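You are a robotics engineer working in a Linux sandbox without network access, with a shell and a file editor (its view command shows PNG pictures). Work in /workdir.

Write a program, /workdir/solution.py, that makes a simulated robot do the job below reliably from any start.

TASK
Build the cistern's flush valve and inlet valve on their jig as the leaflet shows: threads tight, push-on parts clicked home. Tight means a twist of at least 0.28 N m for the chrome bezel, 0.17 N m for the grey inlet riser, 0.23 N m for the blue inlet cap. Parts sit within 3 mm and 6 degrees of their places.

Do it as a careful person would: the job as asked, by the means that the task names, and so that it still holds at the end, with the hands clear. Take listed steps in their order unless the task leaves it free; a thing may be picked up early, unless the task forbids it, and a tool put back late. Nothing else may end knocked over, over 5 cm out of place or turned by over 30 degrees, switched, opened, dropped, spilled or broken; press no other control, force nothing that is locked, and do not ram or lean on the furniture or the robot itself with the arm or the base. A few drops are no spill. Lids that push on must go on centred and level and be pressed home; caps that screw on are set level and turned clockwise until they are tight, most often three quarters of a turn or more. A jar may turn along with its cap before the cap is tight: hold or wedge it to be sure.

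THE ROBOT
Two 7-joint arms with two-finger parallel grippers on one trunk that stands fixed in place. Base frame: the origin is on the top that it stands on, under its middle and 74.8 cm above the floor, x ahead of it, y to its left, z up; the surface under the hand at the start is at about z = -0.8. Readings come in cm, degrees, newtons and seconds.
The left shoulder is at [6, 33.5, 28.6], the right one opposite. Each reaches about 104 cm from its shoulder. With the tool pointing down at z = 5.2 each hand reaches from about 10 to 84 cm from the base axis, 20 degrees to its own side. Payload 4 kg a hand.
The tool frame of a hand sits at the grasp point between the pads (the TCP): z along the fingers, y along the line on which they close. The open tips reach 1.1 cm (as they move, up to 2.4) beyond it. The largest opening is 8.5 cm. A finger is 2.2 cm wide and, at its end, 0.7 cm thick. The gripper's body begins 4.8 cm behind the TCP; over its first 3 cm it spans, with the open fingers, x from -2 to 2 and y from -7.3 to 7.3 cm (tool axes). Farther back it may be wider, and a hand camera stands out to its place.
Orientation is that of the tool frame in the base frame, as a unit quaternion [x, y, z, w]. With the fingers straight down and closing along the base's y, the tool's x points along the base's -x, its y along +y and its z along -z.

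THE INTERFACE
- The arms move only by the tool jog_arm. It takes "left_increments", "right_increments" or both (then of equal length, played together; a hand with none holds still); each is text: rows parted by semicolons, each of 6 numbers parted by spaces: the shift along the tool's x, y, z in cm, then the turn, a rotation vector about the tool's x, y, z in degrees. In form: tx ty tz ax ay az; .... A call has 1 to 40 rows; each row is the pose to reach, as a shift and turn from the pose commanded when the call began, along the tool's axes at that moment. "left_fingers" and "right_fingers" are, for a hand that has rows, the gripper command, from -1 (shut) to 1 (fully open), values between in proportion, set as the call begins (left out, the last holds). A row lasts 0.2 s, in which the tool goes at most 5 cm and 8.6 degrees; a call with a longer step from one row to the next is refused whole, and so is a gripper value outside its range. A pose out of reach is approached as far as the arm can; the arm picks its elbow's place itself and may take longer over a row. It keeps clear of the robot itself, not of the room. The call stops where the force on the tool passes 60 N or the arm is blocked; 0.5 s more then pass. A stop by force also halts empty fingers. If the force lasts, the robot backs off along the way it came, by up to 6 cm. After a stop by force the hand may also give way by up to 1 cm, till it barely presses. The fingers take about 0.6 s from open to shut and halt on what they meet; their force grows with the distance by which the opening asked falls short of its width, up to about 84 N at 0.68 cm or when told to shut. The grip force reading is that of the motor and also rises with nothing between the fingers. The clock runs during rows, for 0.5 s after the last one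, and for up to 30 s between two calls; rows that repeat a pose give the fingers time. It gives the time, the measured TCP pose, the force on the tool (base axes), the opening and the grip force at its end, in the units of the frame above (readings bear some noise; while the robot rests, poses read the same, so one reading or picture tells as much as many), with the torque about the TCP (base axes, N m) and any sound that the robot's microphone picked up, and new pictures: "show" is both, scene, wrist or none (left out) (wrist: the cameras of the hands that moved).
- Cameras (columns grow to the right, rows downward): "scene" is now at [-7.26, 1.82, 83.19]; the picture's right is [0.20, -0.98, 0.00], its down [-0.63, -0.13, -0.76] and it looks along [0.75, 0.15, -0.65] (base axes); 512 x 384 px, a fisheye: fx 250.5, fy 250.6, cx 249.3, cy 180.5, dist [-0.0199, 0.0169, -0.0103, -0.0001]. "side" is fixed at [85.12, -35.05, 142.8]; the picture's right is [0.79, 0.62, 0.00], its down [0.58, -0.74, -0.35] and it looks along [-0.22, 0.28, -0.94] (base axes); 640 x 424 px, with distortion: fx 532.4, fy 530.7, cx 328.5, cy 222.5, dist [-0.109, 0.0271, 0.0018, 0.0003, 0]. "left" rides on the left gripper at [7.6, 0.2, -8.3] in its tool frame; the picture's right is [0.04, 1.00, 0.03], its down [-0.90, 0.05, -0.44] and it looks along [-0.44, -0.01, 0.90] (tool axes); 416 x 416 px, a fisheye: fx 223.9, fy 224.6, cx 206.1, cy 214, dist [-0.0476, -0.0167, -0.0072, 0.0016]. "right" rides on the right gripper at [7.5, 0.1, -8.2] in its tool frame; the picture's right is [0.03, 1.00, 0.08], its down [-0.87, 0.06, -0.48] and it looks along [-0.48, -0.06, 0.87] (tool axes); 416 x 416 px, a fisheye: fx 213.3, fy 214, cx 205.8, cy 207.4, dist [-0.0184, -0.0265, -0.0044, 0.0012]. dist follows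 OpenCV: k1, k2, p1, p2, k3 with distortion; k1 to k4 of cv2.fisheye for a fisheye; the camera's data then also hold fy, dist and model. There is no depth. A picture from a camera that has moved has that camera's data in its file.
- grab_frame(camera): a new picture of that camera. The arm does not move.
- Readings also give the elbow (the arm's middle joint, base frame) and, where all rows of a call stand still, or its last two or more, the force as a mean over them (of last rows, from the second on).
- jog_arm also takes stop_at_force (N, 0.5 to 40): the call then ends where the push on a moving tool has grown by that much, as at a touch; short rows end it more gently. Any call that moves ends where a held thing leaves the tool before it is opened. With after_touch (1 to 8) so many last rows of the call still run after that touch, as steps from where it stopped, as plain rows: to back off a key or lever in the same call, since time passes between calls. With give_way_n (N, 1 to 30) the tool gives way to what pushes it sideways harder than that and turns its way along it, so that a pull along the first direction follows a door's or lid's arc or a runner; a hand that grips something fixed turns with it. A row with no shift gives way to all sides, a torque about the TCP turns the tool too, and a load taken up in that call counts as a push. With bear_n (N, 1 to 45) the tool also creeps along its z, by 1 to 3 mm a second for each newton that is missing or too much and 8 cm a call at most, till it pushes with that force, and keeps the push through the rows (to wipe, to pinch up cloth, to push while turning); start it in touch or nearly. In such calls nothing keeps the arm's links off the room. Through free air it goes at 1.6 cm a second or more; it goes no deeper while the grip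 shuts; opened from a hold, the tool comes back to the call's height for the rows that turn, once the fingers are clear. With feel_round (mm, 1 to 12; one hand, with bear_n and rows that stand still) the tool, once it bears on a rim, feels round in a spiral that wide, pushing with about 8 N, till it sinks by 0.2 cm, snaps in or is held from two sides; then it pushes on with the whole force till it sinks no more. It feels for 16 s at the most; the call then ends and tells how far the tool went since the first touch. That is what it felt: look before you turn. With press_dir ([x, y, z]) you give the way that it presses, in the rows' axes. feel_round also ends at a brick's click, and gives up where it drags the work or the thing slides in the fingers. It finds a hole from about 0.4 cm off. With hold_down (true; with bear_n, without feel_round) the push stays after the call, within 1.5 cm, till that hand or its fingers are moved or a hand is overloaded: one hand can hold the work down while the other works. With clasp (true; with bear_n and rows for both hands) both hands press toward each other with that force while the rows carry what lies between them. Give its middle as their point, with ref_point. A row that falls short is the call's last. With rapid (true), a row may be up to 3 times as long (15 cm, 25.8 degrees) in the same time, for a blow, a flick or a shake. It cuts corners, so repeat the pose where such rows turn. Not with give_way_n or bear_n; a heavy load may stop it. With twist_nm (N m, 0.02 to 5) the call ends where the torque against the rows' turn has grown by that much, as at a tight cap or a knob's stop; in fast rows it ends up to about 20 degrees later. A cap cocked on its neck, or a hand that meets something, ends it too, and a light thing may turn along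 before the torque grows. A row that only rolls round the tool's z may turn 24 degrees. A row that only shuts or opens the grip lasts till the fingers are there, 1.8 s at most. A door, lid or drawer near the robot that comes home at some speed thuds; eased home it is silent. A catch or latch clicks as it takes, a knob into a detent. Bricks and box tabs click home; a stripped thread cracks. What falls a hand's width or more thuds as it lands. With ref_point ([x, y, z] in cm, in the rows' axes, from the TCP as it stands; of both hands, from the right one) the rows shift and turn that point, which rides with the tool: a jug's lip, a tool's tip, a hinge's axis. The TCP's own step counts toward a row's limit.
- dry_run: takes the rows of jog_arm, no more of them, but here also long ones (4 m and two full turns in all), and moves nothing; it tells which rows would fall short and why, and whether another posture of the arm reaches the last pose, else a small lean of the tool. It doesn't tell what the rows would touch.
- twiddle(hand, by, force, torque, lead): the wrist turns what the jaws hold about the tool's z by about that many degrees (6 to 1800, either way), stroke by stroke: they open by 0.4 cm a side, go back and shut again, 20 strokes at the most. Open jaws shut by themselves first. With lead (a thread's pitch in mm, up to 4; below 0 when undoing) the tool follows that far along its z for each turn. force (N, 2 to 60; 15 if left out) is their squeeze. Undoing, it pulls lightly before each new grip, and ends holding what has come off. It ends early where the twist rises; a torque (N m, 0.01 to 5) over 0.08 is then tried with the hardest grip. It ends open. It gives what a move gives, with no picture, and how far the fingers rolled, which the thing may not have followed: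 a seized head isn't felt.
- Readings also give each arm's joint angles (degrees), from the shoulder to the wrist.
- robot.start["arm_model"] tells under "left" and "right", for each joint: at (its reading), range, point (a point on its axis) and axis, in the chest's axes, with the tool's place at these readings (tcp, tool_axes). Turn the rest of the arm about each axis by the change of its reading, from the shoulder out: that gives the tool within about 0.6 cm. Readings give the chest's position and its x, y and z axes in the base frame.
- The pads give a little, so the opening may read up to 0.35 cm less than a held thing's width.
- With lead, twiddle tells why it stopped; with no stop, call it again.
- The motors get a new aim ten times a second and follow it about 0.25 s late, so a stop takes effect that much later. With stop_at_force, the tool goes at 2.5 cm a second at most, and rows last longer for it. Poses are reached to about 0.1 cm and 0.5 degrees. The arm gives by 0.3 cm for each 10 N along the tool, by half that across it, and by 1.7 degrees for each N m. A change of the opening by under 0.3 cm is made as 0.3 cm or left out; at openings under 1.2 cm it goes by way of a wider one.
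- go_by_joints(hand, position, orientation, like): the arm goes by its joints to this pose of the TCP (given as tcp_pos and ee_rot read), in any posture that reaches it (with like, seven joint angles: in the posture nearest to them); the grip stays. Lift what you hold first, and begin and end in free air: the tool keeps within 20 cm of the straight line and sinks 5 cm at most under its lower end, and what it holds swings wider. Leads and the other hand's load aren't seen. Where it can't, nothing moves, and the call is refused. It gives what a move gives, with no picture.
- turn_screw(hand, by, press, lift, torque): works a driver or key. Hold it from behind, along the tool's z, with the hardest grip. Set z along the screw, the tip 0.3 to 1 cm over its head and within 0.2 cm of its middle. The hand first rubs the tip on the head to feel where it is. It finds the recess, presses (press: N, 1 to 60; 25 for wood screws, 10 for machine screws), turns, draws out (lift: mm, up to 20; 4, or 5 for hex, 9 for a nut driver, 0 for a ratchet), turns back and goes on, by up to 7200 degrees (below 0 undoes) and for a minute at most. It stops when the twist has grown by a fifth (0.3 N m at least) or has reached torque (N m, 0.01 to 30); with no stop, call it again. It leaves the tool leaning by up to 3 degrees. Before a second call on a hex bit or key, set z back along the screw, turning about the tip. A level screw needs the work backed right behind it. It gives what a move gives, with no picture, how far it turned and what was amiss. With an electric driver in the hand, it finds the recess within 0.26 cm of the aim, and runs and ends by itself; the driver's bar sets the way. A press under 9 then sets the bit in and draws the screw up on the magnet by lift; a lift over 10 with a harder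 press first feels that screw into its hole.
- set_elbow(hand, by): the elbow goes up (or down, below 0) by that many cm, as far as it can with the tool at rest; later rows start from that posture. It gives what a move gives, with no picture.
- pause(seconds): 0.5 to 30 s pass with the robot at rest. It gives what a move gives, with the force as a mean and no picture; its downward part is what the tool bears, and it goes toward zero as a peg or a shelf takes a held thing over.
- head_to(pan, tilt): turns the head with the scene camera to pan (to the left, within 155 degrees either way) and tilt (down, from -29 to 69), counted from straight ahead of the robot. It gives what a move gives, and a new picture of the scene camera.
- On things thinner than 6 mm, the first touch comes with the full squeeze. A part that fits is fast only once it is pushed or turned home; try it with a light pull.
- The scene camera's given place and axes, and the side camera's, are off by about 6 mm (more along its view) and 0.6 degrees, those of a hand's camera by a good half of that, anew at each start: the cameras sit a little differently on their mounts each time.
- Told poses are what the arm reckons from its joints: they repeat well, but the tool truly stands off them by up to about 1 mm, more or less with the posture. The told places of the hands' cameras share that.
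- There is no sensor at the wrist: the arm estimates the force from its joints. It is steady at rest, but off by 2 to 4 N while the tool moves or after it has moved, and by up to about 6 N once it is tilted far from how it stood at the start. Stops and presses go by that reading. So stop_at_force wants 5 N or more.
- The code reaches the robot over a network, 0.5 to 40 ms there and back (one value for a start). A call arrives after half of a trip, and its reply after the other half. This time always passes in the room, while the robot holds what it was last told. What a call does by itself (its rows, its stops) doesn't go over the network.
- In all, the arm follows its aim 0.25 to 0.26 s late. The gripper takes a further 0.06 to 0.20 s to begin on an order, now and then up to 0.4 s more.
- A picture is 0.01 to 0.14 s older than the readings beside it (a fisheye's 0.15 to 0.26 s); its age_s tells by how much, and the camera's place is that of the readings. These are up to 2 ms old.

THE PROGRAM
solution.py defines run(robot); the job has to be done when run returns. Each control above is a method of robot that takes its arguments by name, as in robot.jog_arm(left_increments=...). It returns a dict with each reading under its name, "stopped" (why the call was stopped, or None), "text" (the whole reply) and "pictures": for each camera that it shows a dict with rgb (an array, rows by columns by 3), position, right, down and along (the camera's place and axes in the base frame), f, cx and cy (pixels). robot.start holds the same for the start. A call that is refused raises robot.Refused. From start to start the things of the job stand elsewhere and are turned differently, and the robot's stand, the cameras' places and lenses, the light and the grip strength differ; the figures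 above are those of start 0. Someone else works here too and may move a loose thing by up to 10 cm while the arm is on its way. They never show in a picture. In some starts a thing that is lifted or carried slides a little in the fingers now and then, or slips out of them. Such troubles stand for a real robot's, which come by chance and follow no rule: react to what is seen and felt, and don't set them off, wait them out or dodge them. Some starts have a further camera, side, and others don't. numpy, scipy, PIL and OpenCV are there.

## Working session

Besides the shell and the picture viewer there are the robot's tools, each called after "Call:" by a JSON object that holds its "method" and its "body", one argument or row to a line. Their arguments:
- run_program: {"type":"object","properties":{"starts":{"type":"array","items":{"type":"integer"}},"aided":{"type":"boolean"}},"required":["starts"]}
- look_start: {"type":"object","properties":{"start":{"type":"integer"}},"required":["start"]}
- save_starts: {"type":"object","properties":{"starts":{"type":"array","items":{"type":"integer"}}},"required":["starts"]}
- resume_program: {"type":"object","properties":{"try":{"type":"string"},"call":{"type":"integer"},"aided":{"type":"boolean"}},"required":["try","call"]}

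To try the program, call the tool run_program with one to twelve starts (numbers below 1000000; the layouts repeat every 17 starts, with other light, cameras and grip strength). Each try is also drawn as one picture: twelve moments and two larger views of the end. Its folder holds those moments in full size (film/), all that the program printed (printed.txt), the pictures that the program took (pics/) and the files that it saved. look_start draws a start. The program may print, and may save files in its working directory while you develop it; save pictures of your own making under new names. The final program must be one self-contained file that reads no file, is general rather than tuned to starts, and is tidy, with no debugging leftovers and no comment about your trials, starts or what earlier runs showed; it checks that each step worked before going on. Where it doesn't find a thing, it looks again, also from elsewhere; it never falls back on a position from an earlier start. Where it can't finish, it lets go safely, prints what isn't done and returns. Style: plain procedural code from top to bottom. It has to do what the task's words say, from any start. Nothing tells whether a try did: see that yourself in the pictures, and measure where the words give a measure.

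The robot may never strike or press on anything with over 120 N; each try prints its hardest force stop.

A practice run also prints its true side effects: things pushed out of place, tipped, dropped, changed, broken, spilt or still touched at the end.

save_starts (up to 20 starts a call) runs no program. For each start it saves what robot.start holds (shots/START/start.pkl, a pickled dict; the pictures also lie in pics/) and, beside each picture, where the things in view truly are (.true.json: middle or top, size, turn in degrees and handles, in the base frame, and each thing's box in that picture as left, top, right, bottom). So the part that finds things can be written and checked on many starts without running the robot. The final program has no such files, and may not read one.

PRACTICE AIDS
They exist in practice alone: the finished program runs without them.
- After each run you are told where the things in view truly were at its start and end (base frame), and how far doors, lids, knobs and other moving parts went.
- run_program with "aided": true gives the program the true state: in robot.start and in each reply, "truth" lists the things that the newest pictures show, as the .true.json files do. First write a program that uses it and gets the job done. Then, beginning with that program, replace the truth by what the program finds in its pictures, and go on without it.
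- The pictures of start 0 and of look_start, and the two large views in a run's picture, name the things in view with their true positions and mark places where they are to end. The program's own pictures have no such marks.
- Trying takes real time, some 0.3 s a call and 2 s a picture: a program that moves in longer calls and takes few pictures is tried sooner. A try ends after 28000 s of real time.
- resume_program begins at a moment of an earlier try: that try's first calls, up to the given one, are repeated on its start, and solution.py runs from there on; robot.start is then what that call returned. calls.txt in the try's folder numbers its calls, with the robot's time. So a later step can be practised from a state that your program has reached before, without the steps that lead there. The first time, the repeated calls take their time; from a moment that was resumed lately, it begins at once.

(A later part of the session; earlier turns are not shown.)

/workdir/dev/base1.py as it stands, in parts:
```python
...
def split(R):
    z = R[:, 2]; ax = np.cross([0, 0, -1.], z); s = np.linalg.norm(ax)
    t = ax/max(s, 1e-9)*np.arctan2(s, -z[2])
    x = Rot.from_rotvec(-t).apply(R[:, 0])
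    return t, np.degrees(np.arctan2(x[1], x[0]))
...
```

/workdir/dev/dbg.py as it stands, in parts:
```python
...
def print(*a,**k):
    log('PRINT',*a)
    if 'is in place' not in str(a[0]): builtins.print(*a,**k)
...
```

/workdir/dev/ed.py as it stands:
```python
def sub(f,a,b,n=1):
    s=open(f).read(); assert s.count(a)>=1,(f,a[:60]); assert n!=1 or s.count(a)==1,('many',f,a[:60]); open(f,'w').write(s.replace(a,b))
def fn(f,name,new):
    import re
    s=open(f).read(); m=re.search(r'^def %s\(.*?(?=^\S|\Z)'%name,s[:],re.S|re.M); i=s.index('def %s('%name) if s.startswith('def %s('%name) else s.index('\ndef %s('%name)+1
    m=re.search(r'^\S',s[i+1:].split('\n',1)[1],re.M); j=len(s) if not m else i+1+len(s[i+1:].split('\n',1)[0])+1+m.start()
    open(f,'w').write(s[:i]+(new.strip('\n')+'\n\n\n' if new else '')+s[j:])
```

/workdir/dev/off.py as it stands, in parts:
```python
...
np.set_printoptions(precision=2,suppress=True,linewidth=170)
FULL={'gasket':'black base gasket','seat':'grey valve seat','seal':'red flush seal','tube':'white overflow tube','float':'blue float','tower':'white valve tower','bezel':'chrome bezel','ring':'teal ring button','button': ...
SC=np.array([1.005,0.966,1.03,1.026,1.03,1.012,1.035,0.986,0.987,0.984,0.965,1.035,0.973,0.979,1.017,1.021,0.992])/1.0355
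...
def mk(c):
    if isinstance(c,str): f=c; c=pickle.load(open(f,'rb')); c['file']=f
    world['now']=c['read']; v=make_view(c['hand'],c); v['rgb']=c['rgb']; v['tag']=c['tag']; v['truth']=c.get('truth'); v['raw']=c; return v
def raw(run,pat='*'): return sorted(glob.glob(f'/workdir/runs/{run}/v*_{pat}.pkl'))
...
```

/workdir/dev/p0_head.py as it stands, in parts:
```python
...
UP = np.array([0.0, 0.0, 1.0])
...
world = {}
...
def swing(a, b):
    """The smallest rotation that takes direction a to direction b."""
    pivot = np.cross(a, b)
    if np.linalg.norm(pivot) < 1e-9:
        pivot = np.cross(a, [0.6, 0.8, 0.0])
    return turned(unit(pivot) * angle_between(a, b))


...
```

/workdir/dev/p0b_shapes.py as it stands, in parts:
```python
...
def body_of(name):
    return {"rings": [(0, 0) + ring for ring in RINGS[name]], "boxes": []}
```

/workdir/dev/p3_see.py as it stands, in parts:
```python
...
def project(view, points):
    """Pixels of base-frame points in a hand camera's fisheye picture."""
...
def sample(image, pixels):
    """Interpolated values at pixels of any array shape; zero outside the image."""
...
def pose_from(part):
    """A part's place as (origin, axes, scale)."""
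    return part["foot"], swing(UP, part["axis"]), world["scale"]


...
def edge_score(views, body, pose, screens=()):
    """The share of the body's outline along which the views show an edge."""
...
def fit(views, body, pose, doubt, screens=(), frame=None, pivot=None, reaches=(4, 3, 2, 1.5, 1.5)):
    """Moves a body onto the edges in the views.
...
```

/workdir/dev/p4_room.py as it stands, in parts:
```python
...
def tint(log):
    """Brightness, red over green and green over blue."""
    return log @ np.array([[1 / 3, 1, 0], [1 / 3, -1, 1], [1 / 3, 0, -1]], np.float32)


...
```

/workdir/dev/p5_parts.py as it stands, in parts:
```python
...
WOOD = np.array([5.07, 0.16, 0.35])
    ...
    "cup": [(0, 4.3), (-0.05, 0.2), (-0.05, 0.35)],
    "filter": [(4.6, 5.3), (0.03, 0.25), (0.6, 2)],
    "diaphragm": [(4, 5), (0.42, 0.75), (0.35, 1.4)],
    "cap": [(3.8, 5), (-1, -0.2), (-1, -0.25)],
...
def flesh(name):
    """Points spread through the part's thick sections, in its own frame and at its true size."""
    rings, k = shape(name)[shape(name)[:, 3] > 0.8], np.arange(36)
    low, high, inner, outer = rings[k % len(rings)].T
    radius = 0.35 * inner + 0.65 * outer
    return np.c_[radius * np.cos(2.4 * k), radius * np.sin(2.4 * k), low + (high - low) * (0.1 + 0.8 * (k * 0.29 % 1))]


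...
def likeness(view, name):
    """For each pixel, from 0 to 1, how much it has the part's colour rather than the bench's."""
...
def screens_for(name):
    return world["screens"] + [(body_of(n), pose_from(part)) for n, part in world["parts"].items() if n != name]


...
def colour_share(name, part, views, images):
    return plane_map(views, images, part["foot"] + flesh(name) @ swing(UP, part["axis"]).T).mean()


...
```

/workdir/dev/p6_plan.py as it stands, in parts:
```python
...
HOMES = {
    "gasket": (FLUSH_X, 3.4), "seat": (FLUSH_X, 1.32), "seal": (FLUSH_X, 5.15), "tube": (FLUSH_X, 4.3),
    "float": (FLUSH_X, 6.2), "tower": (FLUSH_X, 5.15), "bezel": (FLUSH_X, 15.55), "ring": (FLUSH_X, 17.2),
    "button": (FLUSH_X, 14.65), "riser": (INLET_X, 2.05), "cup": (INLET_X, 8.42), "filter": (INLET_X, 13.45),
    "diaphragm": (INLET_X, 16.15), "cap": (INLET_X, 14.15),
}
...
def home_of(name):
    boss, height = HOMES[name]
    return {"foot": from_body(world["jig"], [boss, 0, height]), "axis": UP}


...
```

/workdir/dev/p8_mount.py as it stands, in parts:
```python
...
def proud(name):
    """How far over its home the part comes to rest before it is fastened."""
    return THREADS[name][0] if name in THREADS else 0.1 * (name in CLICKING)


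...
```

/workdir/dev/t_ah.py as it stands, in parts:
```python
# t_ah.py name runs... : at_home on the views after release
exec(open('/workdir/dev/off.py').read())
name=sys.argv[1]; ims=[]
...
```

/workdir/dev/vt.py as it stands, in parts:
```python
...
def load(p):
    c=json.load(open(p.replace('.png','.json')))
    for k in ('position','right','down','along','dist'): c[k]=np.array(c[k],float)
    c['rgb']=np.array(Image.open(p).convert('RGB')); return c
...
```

View /tmp/t.png

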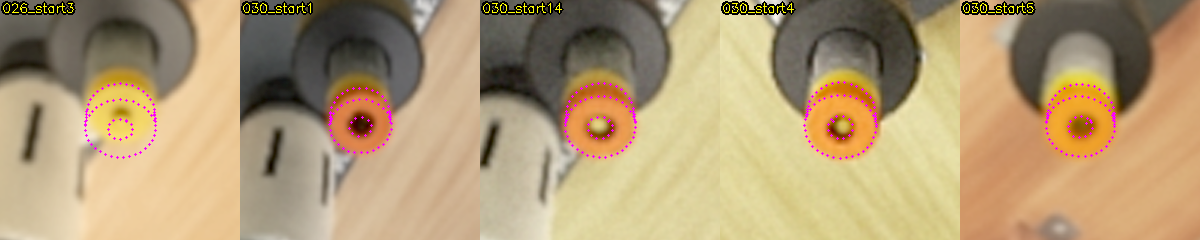

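```bash
cd /workdir/dev; export OMP_NUM_THREADS=1 OPENBLAS_NUM_THREADS=1; grep -n "def tint" -A6 p4_room.py; grep -n '"wood"' p*.py; cat > /tmp/a.py <<'EOF'
exec(open('/workdir/dev/off.py').read())
import collections
res=collections.defaultdict(list)
for run in sys.argv[1:]:
    for f in raw(run,'putin-*'):
        name=f.split('-')[-1][:-4]
        c=pickle.load(open(f,'rb'))
        if c['world']['held'] or name not in HOMES: continue
        world.update(c['world']); v=mk(c); views=[v]
        screens, body, home = screens_for(name), body_of(name), home_of(name)
        home["foot"] += proud(name) * UP
        pose = fit(views, body, pose_from(home), (0.15, 0.15, 0.1, 1.5, 1.5, 0, 0), screens)
        part = {"foot": pose[0], "axis": pose[1][:, 2]}
        share = colour_share(name, part, views, [likeness(view, name) for view in views])
        res[name].append('%.2f/%.2f'%(share,edge_score(views, body, pose, screens)))
        if name in('diaphragm',):
            px=project(v,part["foot"] + flesh(name) @ swing(UP, part["axis"]).T); col=np.median(tint(sample(v['log'],px)),0); wood=tint(world['wood'][v['hand']])
            print(run,name,col,'wood',wood,'corr',col-(wood-WOOD)*[1,.4,.5],'woodnow',tint(np.median(v['log'][v['free']>.5],0)))
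for n in HOMES: print(n,*res[n])
EOF
python3 /tmp/a.py $(cd ../runs; ls -d 02[6-9]_* 030_*)
```

```text
26:def tint(log):
27-    """Brightness, red over green and green over blue."""
28-    return log @ np.array([[1 / 3, 1, 0], [1 / 3, -1, 1], [1 / 3, 0, -1]], np.float32)
29-
30-
31-def measure_wood(views):
32-    """The bench's colour as one camera sees it."""
p4_room.py:39:    off = tint(blur(view["log"], 0.8) - world["wood"][view["hand"]])
p4_room.py:46:    darkness = [np.clip((world["wood"][v["hand"]][0] - v["log"][..., 0]) / 0.6, 0, 1) for v in views]
p4_room.py:75:    paper = [np.clip((world["wood"][v["hand"]] - v["log"]) @ np.float32([1, 0, -1]) / 0.3, 0, 1) for v in views]
p4_room.py:119:    grey, wood = view["log"].mean(axis=2), view["wood"]
p4_room.py:152:        view["wood"] = cv2.erode(bare_wood(view), np.ones((7, 7), np.uint8))
p4_room.py:216:    world["wood"] = {hand: measure_wood(views[hand]) for hand in HANDS}
p5_parts.py:63:    wood = tint(world["wood"][view["hand"]])
026_start3 diaphragm [5.08 0.19 0.95] wood [5.1  0.24 0.42] corr [5.05 0.15 0.91] woodnow [5.09 0.25 0.44]
030_start1 diaphragm [4.59 0.76 0.76] wood [4.88 0.21 0.31] corr [4.78 0.74 0.78] woodnow [4.91 0.22 0.31]
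030_start14 diaphragm [4.74 0.63 0.89] wood [5.13 0.11 0.46] corr [4.67 0.65 0.84] woodnow [5.09 0.1  0.47]
030_start4 diaphragm [4.74 0.58 1.18] wood [5.13 0.07 0.47] corr [4.68 0.62 1.12] woodnow [5.16 0.07 0.48]
030_start5 diaphragm [4.57 0.54 1.61] wood [5.05 0.29 0.41] corr [4.59 0.49 1.58] woodnow [5.05 0.28 0.43]
gasket 0.99/0.61 0.99/0.63 0.99/0.52 0.99/0.64 0.99/0.61 0.99/0.70 0.98/0.72 0.99/0.73 0.99/0.62 0.99/0.61 0.99/0.72 0.98/0.73 0.98/0.76
seat 0.82/0.65 0.80/0.70 0.89/0.76 0.73/0.65 0.80/0.72 0.83/0.77 0.87/0.75 0.82/0.76 0.83/0.65 0.81/0.72 0.87/0.80 0.85/0.77 0.79/0.67
seal 0.99/0.75 0.99/0.76 0.99/0.76 0.99/0.78 0.99/0.72 0.99/0.78 0.99/0.71 0.99/0.69 0.99/0.77
tube 0.95/0.73 0.96/0.73 0.91/0.72 0.94/0.75 0.77/0.72 0.93/0.72 0.96/0.74 0.91/0.72 0.71/0.73
float 0.70/0.58 0.70/0.64 0.77/0.63 0.72/0.66 0.78/0.56 0.73/0.51 0.68/0.52 0.77/0.60 0.69/0.63
tower 0.93/0.56 0.99/0.69 0.90/0.66 0.90/0.62 0.83/0.57 0.86/0.69 0.99/0.68 0.91/0.67 0.76/0.61
bezel 0.85/0.64 0.88/0.61 0.71/0.59 0.86/0.53 0.86/0.64 0.95/0.63 0.88/0.61 0.70/0.61 0.87/0.55 0.63/0.55
ring 0.99/0.70 0.99/0.70 0.99/0.75 0.99/0.72 0.98/0.71 0.99/0.72 0.99/0.79 0.99/0.79
button 0.85/0.51 0.96/0.54 0.75/0.50 0.83/0.55 0.96/0.58 0.96/0.57
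riser 0.80/0.59 0.86/0.59 0.76/0.55 0.89/0.56 0.96/0.63 0.90/0.62
cup 0.93/0.70 0.75/0.59 0.87/0.64 0.85/0.67 0.83/0.61
filter 0.99/0.62 0.99/0.61 0.98/0.56 0.99/0.58 0.35/0.48
diaphragm 0.00/0.27 0.93/0.52 0.91/0.64 0.88/0.60 0.10/0.55
cap 0.94/0.71 0.96/0.71 0.94/0.75
```

```bash
cd /workdir/dev; export OMP_NUM_THREADS=1 OPENBLAS_NUM_THREADS=1; sed -i "s/name in('diaphragm',)/name in('filter',)/" /tmp/a.py; python3 - <<'EOF'
from ed import *
sub('p5_parts.py','"filter": [(4.6, 5.3), (0.03, 0.25), (0.6, 2)]','"filter": [(4.4, 5.3), (0.03, 0.25), (0.6, 3)]')
sub('p5_parts.py','"diaphragm": [(4, 5), (0.42, 0.75), (0.35, 1.4)]','"diaphragm": [(4, 5), (0.42, 0.85), (0.35, 3)]')
EOF
python3 /tmp/a.py $(cd ../runs; ls -d 026_* 030_*) | grep "filter\|diaph"; cat p4_room.py | sed -n 170,239p; cat t_search.py
```

```text
026_start3 filter [4.93 0.16 1.12] wood [5.09 0.18 0.29] corr [4.91 0.15 1.15] woodnow [5.08 0.22 0.37]
030_start1 filter [4.79 0.2  0.97] wood [4.88 0.21 0.31] corr [4.98 0.17 0.99] woodnow [4.88 0.22 0.32]
030_start14 filter [5.15 0.12 0.81] wood [5.13 0.11 0.46] corr [5.09 0.14 0.76] woodnow [5.22 0.1  0.47]
030_start4 filter [4.9  0.07 1.37] wood [5.13 0.07 0.47] corr [4.84 0.11 1.31] woodnow [5.08 0.07 0.48]
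030_start5 filter [4.64 0.06 2.16] wood [5.05 0.29 0.41] corr [4.66 0.01 2.13] woodnow [5.07 0.27 0.41]
filter 0.99/0.62 0.99/0.61 0.98/0.56 0.99/0.58 0.91/0.48
diaphragm 0.00/0.27 0.99/0.52 0.99/0.64 0.96/0.60 0.99/0.55
            rays = grid - view["eye"]
            pull = np.dstack([rise_x, rise_y, -(rise_x * rays[..., 0] + rise_y * rays[..., 1]) / rays[..., 2]])
            slope[:] = np.dstack([-pull @ view["axes"], -np.radians(np.cross(rays, pull) @ view["axes"]), pull[..., 2]])
        slopes -= (slopes * share[..., None]).sum(axis=0)
        used = weight > 0
        weighted = slopes[used].T * (weight[used] / (12 * noise ** 2)).astype(float)
        guess -= 1.3 * np.linalg.solve(weighted @ slopes[used] + prior,
                                       weighted @ (grain - mean)[used] + prior @ (guess - expected))
    for view in views:
        mount(view, guess)
    return guess[:6], guess[6]


def overview(hand):
    """Pictures of the whole bench from high above."""
    side, views = (1 if hand == "left" else -1), []
    for x, y, heading, lean in ((32, 20, 70, 25), (50, 10, 0, 35), (50, 0, -70, 30), (26, 10, -150, 20)):
        travel(hand, np.array([x, side * y, 34.0]), tool_axes(side * heading, lean))
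        views.append(look(hand))
    return views


def close_ups(hand, spot, sides, nearest):
    """Pictures of a spot from those sides that the hand can get to, as near as there is room."""
    outward, views = bearing(spot - world["arms"][hand]["shoulder"]), []
    for heading, wished in sides:
        for lean, farther in itertools.product((wished, 0, 35, 50), (0, 3, 6, 10, 14)):
            axes = tool_axes(outward + heading, lean)
            position = spot - (nearest + farther) * axes[:, 2]
            posture = inverse(hand, position, axes)
            if posture is not None and arm_gaps(hand, posture, obstacles(hand)).min() > 1.2:
                try:
                    travel(hand, position, axes)
                except Trouble:
                    continue
                views.append(look(hand))
                break
    return views


def survey():
    """Looks the bench over, calibrates both hand cameras on it and maps it. Returns the pictures."""
    world["fixtures"] = [block([60, 0, 0], np.eye(3), [42, 70, 29.5])]
    for hand in HANDS:
        glide(hand, np.r_[pose_of(hand)[0][:2], 40.0])
    views = {hand: overview(hand) for hand in HANDS}
    world["wood"] = {hand: measure_wood(views[hand]) for hand in HANDS}
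    jig = find_jig(views["left"] + views["right"])
    map_room(views["left"] + views["right"], jig)
    world["fixtures"] += [block([45, 0, 0], np.eye(3), [60, 70, 10.5])]
    world["fixtures"] += [block(rack[0], rack[1], [6, 2, 16]) for rack in world["racks"]]
    heights = []
    for hand in reversed(HANDS):
        views[hand] += close_ups(hand, jig[0], ((-135, 20), (-45, 0), (45, 20), (135, 0)), 14)
        for end in (-45, 45):
            spot = jig[0] + jig[1] @ [end, -5, 0]
            if spot[0] > 20:
                views[hand] += close_ups(hand, spot, [(0, 35)], 26)
        world["mounts"][hand], height = calibrate(views[hand], jig[0])
        heights.append(height)
    world["bench"] = np.mean(heights)
    views = views["left"] + views["right"]
    jig = fit(views, JIG, (np.r_[jig[0][:2], world["bench"]], jig[1], jig[2]),
              (0.5, 0.5, 0, 0, 0, 2, 0.02), reaches=(6, 4, 3, 2, 1.5, 1.5))
    if edge_score(views, JIG, jig) < 0.3:
        raise Trouble("the jig was not found")
    map_room(views, jig)
    return views


exec(open('/workdir/dev/off.py').read())
for i in list(R10)[int(sys.argv[1])::2]:
    V,T=load10(i); o=[]; t=time.time()
    for n in SEARCH_ORDER:
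        f=search(n,V,world['jig'][0],55); c=np.array(T[FULL[n]]['centre']); tl=T[FULL[n]].get('tilt') or 0
        ok=lambda f:np.linalg.norm(f['foot']+f['axis']*length(n)/2-c)<.35 and abs(angle_between(f['axis'],UP)-tl)<15
        if f: world['parts'][n]=f
        o.append('%s%s %d'%('' if f and ok(f) else '***',n[:3],f['score']*100 if f else 0))
    print(i,' '.join(o),'%.0fs'%(time.time()-t),flush=True)
    pickle.dump({k: v for k, v in world.items() if k not in ('robot', 'now')},open('/workdir/dev/wp%d.pkl'%i,'wb'))
```

```bash
cd /workdir/dev; cat p6_plan.py; cat t_r2.py
```

```text
# ---------------------------------------------------------------- planning grips

# The leaflet's steps in their order: each part's boss, and the height of its foot once it is home.
HOMES = {
    "gasket": (FLUSH_X, 3.4), "seat": (FLUSH_X, 1.32), "seal": (FLUSH_X, 5.15), "tube": (FLUSH_X, 4.3),
    "float": (FLUSH_X, 6.2), "tower": (FLUSH_X, 5.15), "bezel": (FLUSH_X, 15.55), "ring": (FLUSH_X, 17.2),
    "button": (FLUSH_X, 14.65), "riser": (INLET_X, 2.05), "cup": (INLET_X, 8.42), "filter": (INLET_X, 13.45),
    "diaphragm": (INLET_X, 16.15), "cap": (INLET_X, 14.15),
}

# The radius at which a part is gripped, the height of the finger tips in a grip along its axis, the height of
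# the pads' middle in any other grip, and by how much the opening asked falls short of its width.
# The limp gasket is not squeezed, but taken from within on the backs of the opening fingers.
GRIPS = {
    "gasket": (1.6, 0, 0.4, 0), "seat": (2.9, 3.05, 3.4, 1), "seal": (1.97, 0, 0.4, 0.3),
    "tube": (0.95, 6.0, 5.8, 1), "float": (2.1, 2.3, 2.0, 1), "tower": (2.9, 6.8, 6.8, 1),
    "bezel": (2.7, 0.6, 1.75, 1), "ring": (2.25, 0.7, 1.0, 1), "button": (1.0, 3.4, 3.75, 1),
    "riser": (1.0, 10.5, 9.0, 1), "cup": (2.6, 1.5, 2.2, 1), "filter": (1.0, 1.9, 2.25, 1),
    "diaphragm": (1.0, 0, 0.45, 0.3), "cap": (1.7, 1.0, 1.8, 1),
}

LIMP = ("gasket", "seal")
RUBBER = LIMP + ("diaphragm",)
FLAT = ("bezel", "ring", "diaphragm")

# The least gap that the hand keeps from other things.
ROOM = 0.15


def home_of(name):
    boss, height = HOMES[name]
    return {"foot": from_body(world["jig"], [boss, 0, height]), "axis": UP}


def loose_parts():
    return [name for name in world["parts"] if name not in world["mounted"]]


def heights_of(name, part):
    """The heights of the part's lowest and highest points."""
    rings, axis = shape(name), part["axis"]
    centres, spread = part["foot"][2] + rings[:, :2] * axis[2], rings[:, 3:] * np.hypot(axis[0], axis[1])
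    return (centres - spread).min(), (centres + spread).max()


def in_tool(part, position, axes):
    return {"foot": (part["foot"] - position) @ axes, "axis": part["axis"] @ axes}


def grip_positions(name, part, axes):
    """Where the TCP can grip the part with the tool in these axes, each with the part's width there.

    The pads' lowest corners stay just clear of the ground. A lying part may also be taken shallower or by its stem.
    """
    radius, tips, middle = np.array(GRIPS[name][:3]) * world["scale"]
    if part["axis"] @ axes[:, 2] < -0.999:
        return [(part["foot"] + (tips + tip_reach(2 * radius)) * part["axis"], 2 * radius)]
    holds, found = [(radius, middle, 9.0)], []
    floor = heights_of(name, part)[0] + (0.0 if name in RUBBER else 0.17)
    if abs(part["axis"][2]) < 0.9:
        _, high, _, stem = shape(name)[0]
        holds += [(stem, 0.4 * high, 9.0)] * (name in ("button", "filter")) + [(radius, middle, 0.3)]
    for radius, along, deepest in holds:
        touch = part["foot"] + along * part["axis"]
        bite = min(deepest, touch[2] - floor - (radius + 1.15) * abs(axes[2, 1]))
        across = min(1.1, bite / ((1 if name == "seal" else 2) * abs(axes[2, 0]) + 1e-6))
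        depth = min(1.3, (bite - across * abs(axes[2, 0])) / -axes[2, 2])
        if bite > 0.25:
            offset = [np.sign(axes[2, 0]) * (1.1 - across), 0, depth - tip_reach(2 * radius)]
            found.append((touch + axes @ offset, 2 * radius))
    return found


def stroke(hand, position, axes, rise, load, solids):
    """A straight way down to a pose, with the fingers as far off the load as there is room.

    Its score grows with the room, and falls with lean, awkward joints and likeness to postures that led to trouble.
    None if it cannot be gone.
    """
    low = inverse(hand, position, axes)
    high = None if low is None else inverse(hand, position + rise * UP, axes)
    if high is None or np.abs(high - low).max() > 20 + 3 * rise:
        return None
    limbs = limb_balls(hand, [low, high])
    limb_gap = min(gaps(limbs, solids).min(), over_bench(limbs)) - 1.0
    if limb_gap < ROOM:
        return None
    solids = [solid for solid in solids if np.linalg.norm(solid[0] - position) < 32 + np.linalg.norm(solid[2])]
    spots, best = position + np.outer(np.linspace(0, rise, int(rise) + 2), UP), None
    width = load["width"]
    for side in (-0.85,) if load["name"] == "gasket" else (0.9, 0.4):
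        balls = placed(np.vstack([hand_balls(width), hand_balls(width + 2 * side)]), spots, axes)
        gap = min(gaps(balls, solids).min(), limb_gap, over_bench(balls[balls[:, 3] > 1]))
        score = min(gap, 0.4) + min(gap, 1.0) + 0.1 * min(gap, 4.0) + 0.6 * side - 3 * axes[2, 2] - (low[6] / 220) ** 4
        score -= 0.5 * np.exp(-(low[5] / 20) ** 2) + 0.5 * np.exp(-(high[3] / 35) ** 2)
        score -= 0.8 * sum(np.abs(high - posture).max() < 25 for posture in world["shunned"])
        if gap >= ROOM and over_bench(balls) > -0.1 and (best is None or score > best["score"]):
            best = {"hand": hand, "position": position, "axes": axes, "rise": rise, "width": width + 2 * side,
                    "joints": low, "score": score}
        if gap > 0.7:
            break
    return best


def ways_to_hold(load, tilt):
    """Tool axes all round the vertical that hold the load with its axis so far from upright."""
    now = tool_axes(0) @ load["axis"]
    wanted = level(bearing(now)) * np.sin(np.radians(tilt)) + UP * np.cos(np.radians(tilt))
    return about("z", np.arange(0, 360, 15)) @ swing(now, wanted) @ tool_axes(0)


def entry_height(name):
    """How far above its home the part's foot is level with the top of all that is built on its boss before it."""
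    boss, home = HOMES[name]
    earlier = list(HOMES)[:list(HOMES).index(name)]
    tops = [HOMES[n][1] + RINGS[n][-1][1] for n in earlier if HOMES[n][0] == boss]
    return (max(tops + [ring[3] for ring in JIG["rings"] if ring[0] == boss]) - home) * world["scale"]


def plan_mounting(hand, load):
    """The best stroke that takes the load down to its home, or None."""
    name = load["name"]
    foot = home_of(name)["foot"]
    solids = [solid for solid in obstacles(hand, [name]) if np.linalg.norm((solid[0] - foot)[:2]) > 1]
    strokes = [stroke(hand, foot - axes @ load["foot"], axes, entry_height(name) + 2.0, load, solids)
               for axes in ways_to_hold(load, 0)]
    return max(filter(None, strokes), key=score_of, default=None)


def free_spots(name):
    """The roomiest spots of the bench that both hands reach from above."""
    grid = plane_grid((35, 0), 30, 1.0, world["bench"] + 1.0)
    balls = np.c_[grid.reshape(-1, 3), np.zeros(grid.size // 3)]
    bosses = [from_body(world["jig"], [x, 0, 0]) for x in (FLUSH_X, INLET_X)]
    solids = obstacles("left", [name]) + [drum(boss, boss + UP, 7.0) for boss in bosses]
    room = np.min([gaps(balls + [0, 0, up, 0], solids) for up in (0, 2.5)], axis=(0, 1)).reshape(grid.shape[:2])
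    room = np.minimum(room, (np.array([63, 40]) - np.abs((grid - world["jig"][0]) @ world["jig"][1])[..., :2]).min(axis=2) - 5)
    out = np.array([np.linalg.norm((grid - arm["shoulder"])[..., :2], axis=2) for arm in world["arms"].values()])
    score = (np.minimum(room, 9) + 0.1 * room - out.max(axis=0) / 30) * (out.min(axis=0) > 26) * (out.max(axis=0) < 66)
    return [grid[peak].astype(float) for peak in peaks(score * (room > 4), 3, 5)]


def plan_setting_down(hand, load, tilt, spots):
    """The best stroke that sets the load down at this tilt on the first spot that allows it, or None."""
    name = load["name"]
    solids = obstacles(hand, [name])
    for spot in spots:
        strokes = [stroke(hand, resting(name, spot, axes @ load["axis"]) - axes @ load["foot"], axes, 7.0, load, solids)
                   for axes in ways_to_hold(load, tilt) if axes[2, 2] < -0.25]
        if any(strokes):
            return max(filter(None, strokes), key=score_of)
    return None


def grips(name, leans, rolls=(0,)):
    """The strokes with these leans that grip a loose part, the best first."""
    part, found = world["parts"][name], []
    standing = abs(part["axis"][2]) > 0.9
    headings = range(0, 360, 10) if standing else bearing(part["axis"]) + np.array([0, 180])
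    low, high = heights_of(name, part)
    for hand in HANDS:
        solids = obstacles(hand, [name])
        for heading, lean, roll in itertools.product(headings, leans, [0] if standing else rolls):
            axes = turned(roll * part["axis"]) @ tool_axes(heading, lean)
            for rank, (position, width) in enumerate(grip_positions(name, part, axes)):
                load = dict(in_tool(part, position, axes), name=name, width=width)
                grip = stroke(hand, position, axes, 3.0 + min(high - low, 4.5), load, solids)
                if grip:
                    found.append(dict(grip, load=load, score=grip["score"] - abs(roll) / 30 - 0.7 * rank))
                    break
    return sorted(found, key=score_of, reverse=True)


def plan_direct(name):
    """The best grip from straight above with which the part can go on to its home, or None."""
    if world["parts"][name]["axis"][2] < 0.9:
        return None
    found, plans = grips(name, [0]), []
    for hand in HANDS:
        grip = next((grip for grip in found if grip["hand"] == hand), None)
        mounting = grip and plan_mounting(hand, grip["load"])
        if mounting:
            plans.append(dict(grip, score=grip["score"] + mounting["score"]))
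    return max(plans, key=score_of, default=None)


def plan_transfer(name):
    """A grip with which the part can be stood on a free spot, or failing that laid there. Or None."""
    spots = free_spots(name)
    found = name in LIMP and grips(name, (0, 5, -5))
    found = found or grips(name, (0, 15, 25, 35, 45, 55, 65, -15, -25, -35, -45), (0, -15, 15, -30, 30))
    # A flat part that is let go aslant tips onto its face.
    for tilt in [0] + [25] * (name in FLAT) + ([LYING[name]] if name in LYING else []):
        plans, tried = [], set()
        for grip in found:
            kind = (grip["hand"],) + tuple(np.round(grip["load"]["axis"], 2))
            if kind not in tried and len(plans) < 4:
                tried.add(kind)
                down = plan_setting_down(grip["hand"], grip["load"], tilt, spots)
                if down:
                    plans.append(dict(grip, tilt=tilt, score=grip["score"] + down["score"]))
        if plans:
            return max(plans, key=score_of)
    return None


def parts_on(name):
    """The loose parts that stand on this one or hang over it."""
    solids = part_solids(name, world["parts"][name]["foot"], world["parts"][name]["axis"])
    drops = -np.outer(np.arange(0, 6, 0.3), UP)
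    return [n for n in loose_parts() if n != name and gaps(placed(
        part_balls(n, world["parts"][n]["foot"], world["parts"][n]["axis"]), drops, np.eye(3)), solids).min() < -0.3]


def gets_hemmed_in(name):
    """Whether what is built before this part's turn will keep the hands from it."""
    present = world["parts"]
    earlier = list(HOMES)[:list(HOMES).index(name)]
    if not any(np.linalg.norm((present[name]["foot"] - home_of(n)["foot"])[:2]) < 14 for n in earlier):
        return False
    world["parts"] = {**present, **{n: home_of(n) for n in earlier}}
    hemmed_in = not grips(name, [0])
    world["parts"] = present
    return hemmed_in


exec(open('/workdir/dev/off.py').read())
c=pickle.load(open(raw('030_start0','done-ring')[0],'rb')); world.update(c['world']); world['now']=dict(c['read']); world['now']['right_width']=3.76
g=plan_transfer('button'); hand=g['hand']; goal=inverse(hand,g['position']+g['rise']*UP,g['axes']); start=joints_of(hand); print(hand,g['position'],g['axes'][:,2],g['score']-6,start,goal)
solids=obstacles(hand,mate_joints=joints_of(other(hand))); ends=arm_gaps(hand,[start,goal],solids); wanted=np.minimum(2.5,ends-0.25)
for way in ways_between(hand,start,goal)[:9]:
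    S=np.vstack([np.linspace(a,b,int(np.abs(b-a).max()/2.0)+2) for a,b in zip(way,way[1:])]); room=arm_gaps(hand,S,solids); k=np.argmin(room-np.minimum(wanted,.6))
    print(forward(hand,way[-2])[2][0],way[-2][4:].round(),'worst',k,solids[k][0] if k<len(solids) else 'bench','%.2f %.2f'%(room[k],ends[k]))
```

```bash
cd /workdir/dev; export OMP_NUM_THREADS=1 OPENBLAS_NUM_THREADS=1; grep -n "push_tower\|\"posture\"" p*.py; grep -n '"diaphragm": \[(4' p5_parts.py; (python3 t_search.py 0 > /tmp/s0.txt 2>&1 &) ; python3 t_search.py 1 > /tmp/s1.txt 2>&1; sleep 15; cat /tmp/s0.txt /tmp/s1.txt
```

```text
p2_motion.py:286:    world["retreat"], world["posture"] = None, goal
p8_mount.py:154:def push_tower():
p8_mount.py:209:        push_tower()
p9_run.py:77:            world["shunned"].append(world["posture"])
p9_run.py:117:                  "clicks": 0, "retreat": None, "posture": np.zeros(7), "shunned": [], "next": None,
18:    "diaphragm": [(4, 5), (0.42, 0.85), (0.35, 3)],
0 sea 86 rin 81 flo 85 cap 86 but 58 cup 81 sea 70 tub 72 tow 74 ris 56 dia 63 fil 44 gas 79 bez 47 49s
2 sea 74 rin 85 flo 76 cap 81 but 69 cup 80 sea 68 tub 78 tow 45 ris 50 dia 73 fil 52 gas 91 bez 57 46s
5 sea 87 rin 89 flo 55 cap 81 but 74 cup 72 sea 45 tub 59 tow 62 ris 48 dia 58 fil 40 gas 66 bez 64 59s
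8 sea 80 rin 90 flo 75 cap 84 but 74 cup 74 sea 76 tub 55 tow 62 ris 54 dia 61 fil 54 gas 86 bez 60 44s
13 sea 84 rin 85 flo 78 cap 83 but 64 cup 76 sea 82 tub 79 tow 66 ris 58 dia 74 fil 31 gas 79 bez 56 42s
15 sea 85 rin 86 flo 81 cap 85 but 57 cup 71 sea 68 tub 71 tow 56 ris 59 dia 64 fil 64 gas 81 bez 70 35s
1 sea 70 rin 91 flo 76 cap 81 but 74 cup 74 sea 55 tub 73 tow 68 ris 49 dia 73 fil 52 gas 89 bez 49 47s
4 sea 88 rin 95 flo 77 cap 82 but 83 cup 79 sea 63 tub 77 tow 65 ris 60 dia 65 fil 64 gas 93 bez 49 45s
7 sea 86 rin 85 flo 76 ***cap 55 but 73 cup 75 sea 69 tub 48 tow 60 ris 50 dia 61 fil 43 gas 88 bez 56 56s
10 sea 63 rin 90 flo 68 cap 87 but 60 cup 82 sea 80 tub 73 tow 60 ris 59 dia 72 fil 41 gas 92 bez 54 45s
14 sea 81 rin 85 flo 60 cap 73 but 66 cup 74 sea 67 tub 55 tow 70 ris 49 dia 72 fil 45 gas 81 bez 51 53s
16 sea 79 rin 94 flo 86 cap 81 but 65 cup 75 sea 75 tub 52 tow 62 ris 61 dia 64 fil 53 gas 72 bez 67 41s
```

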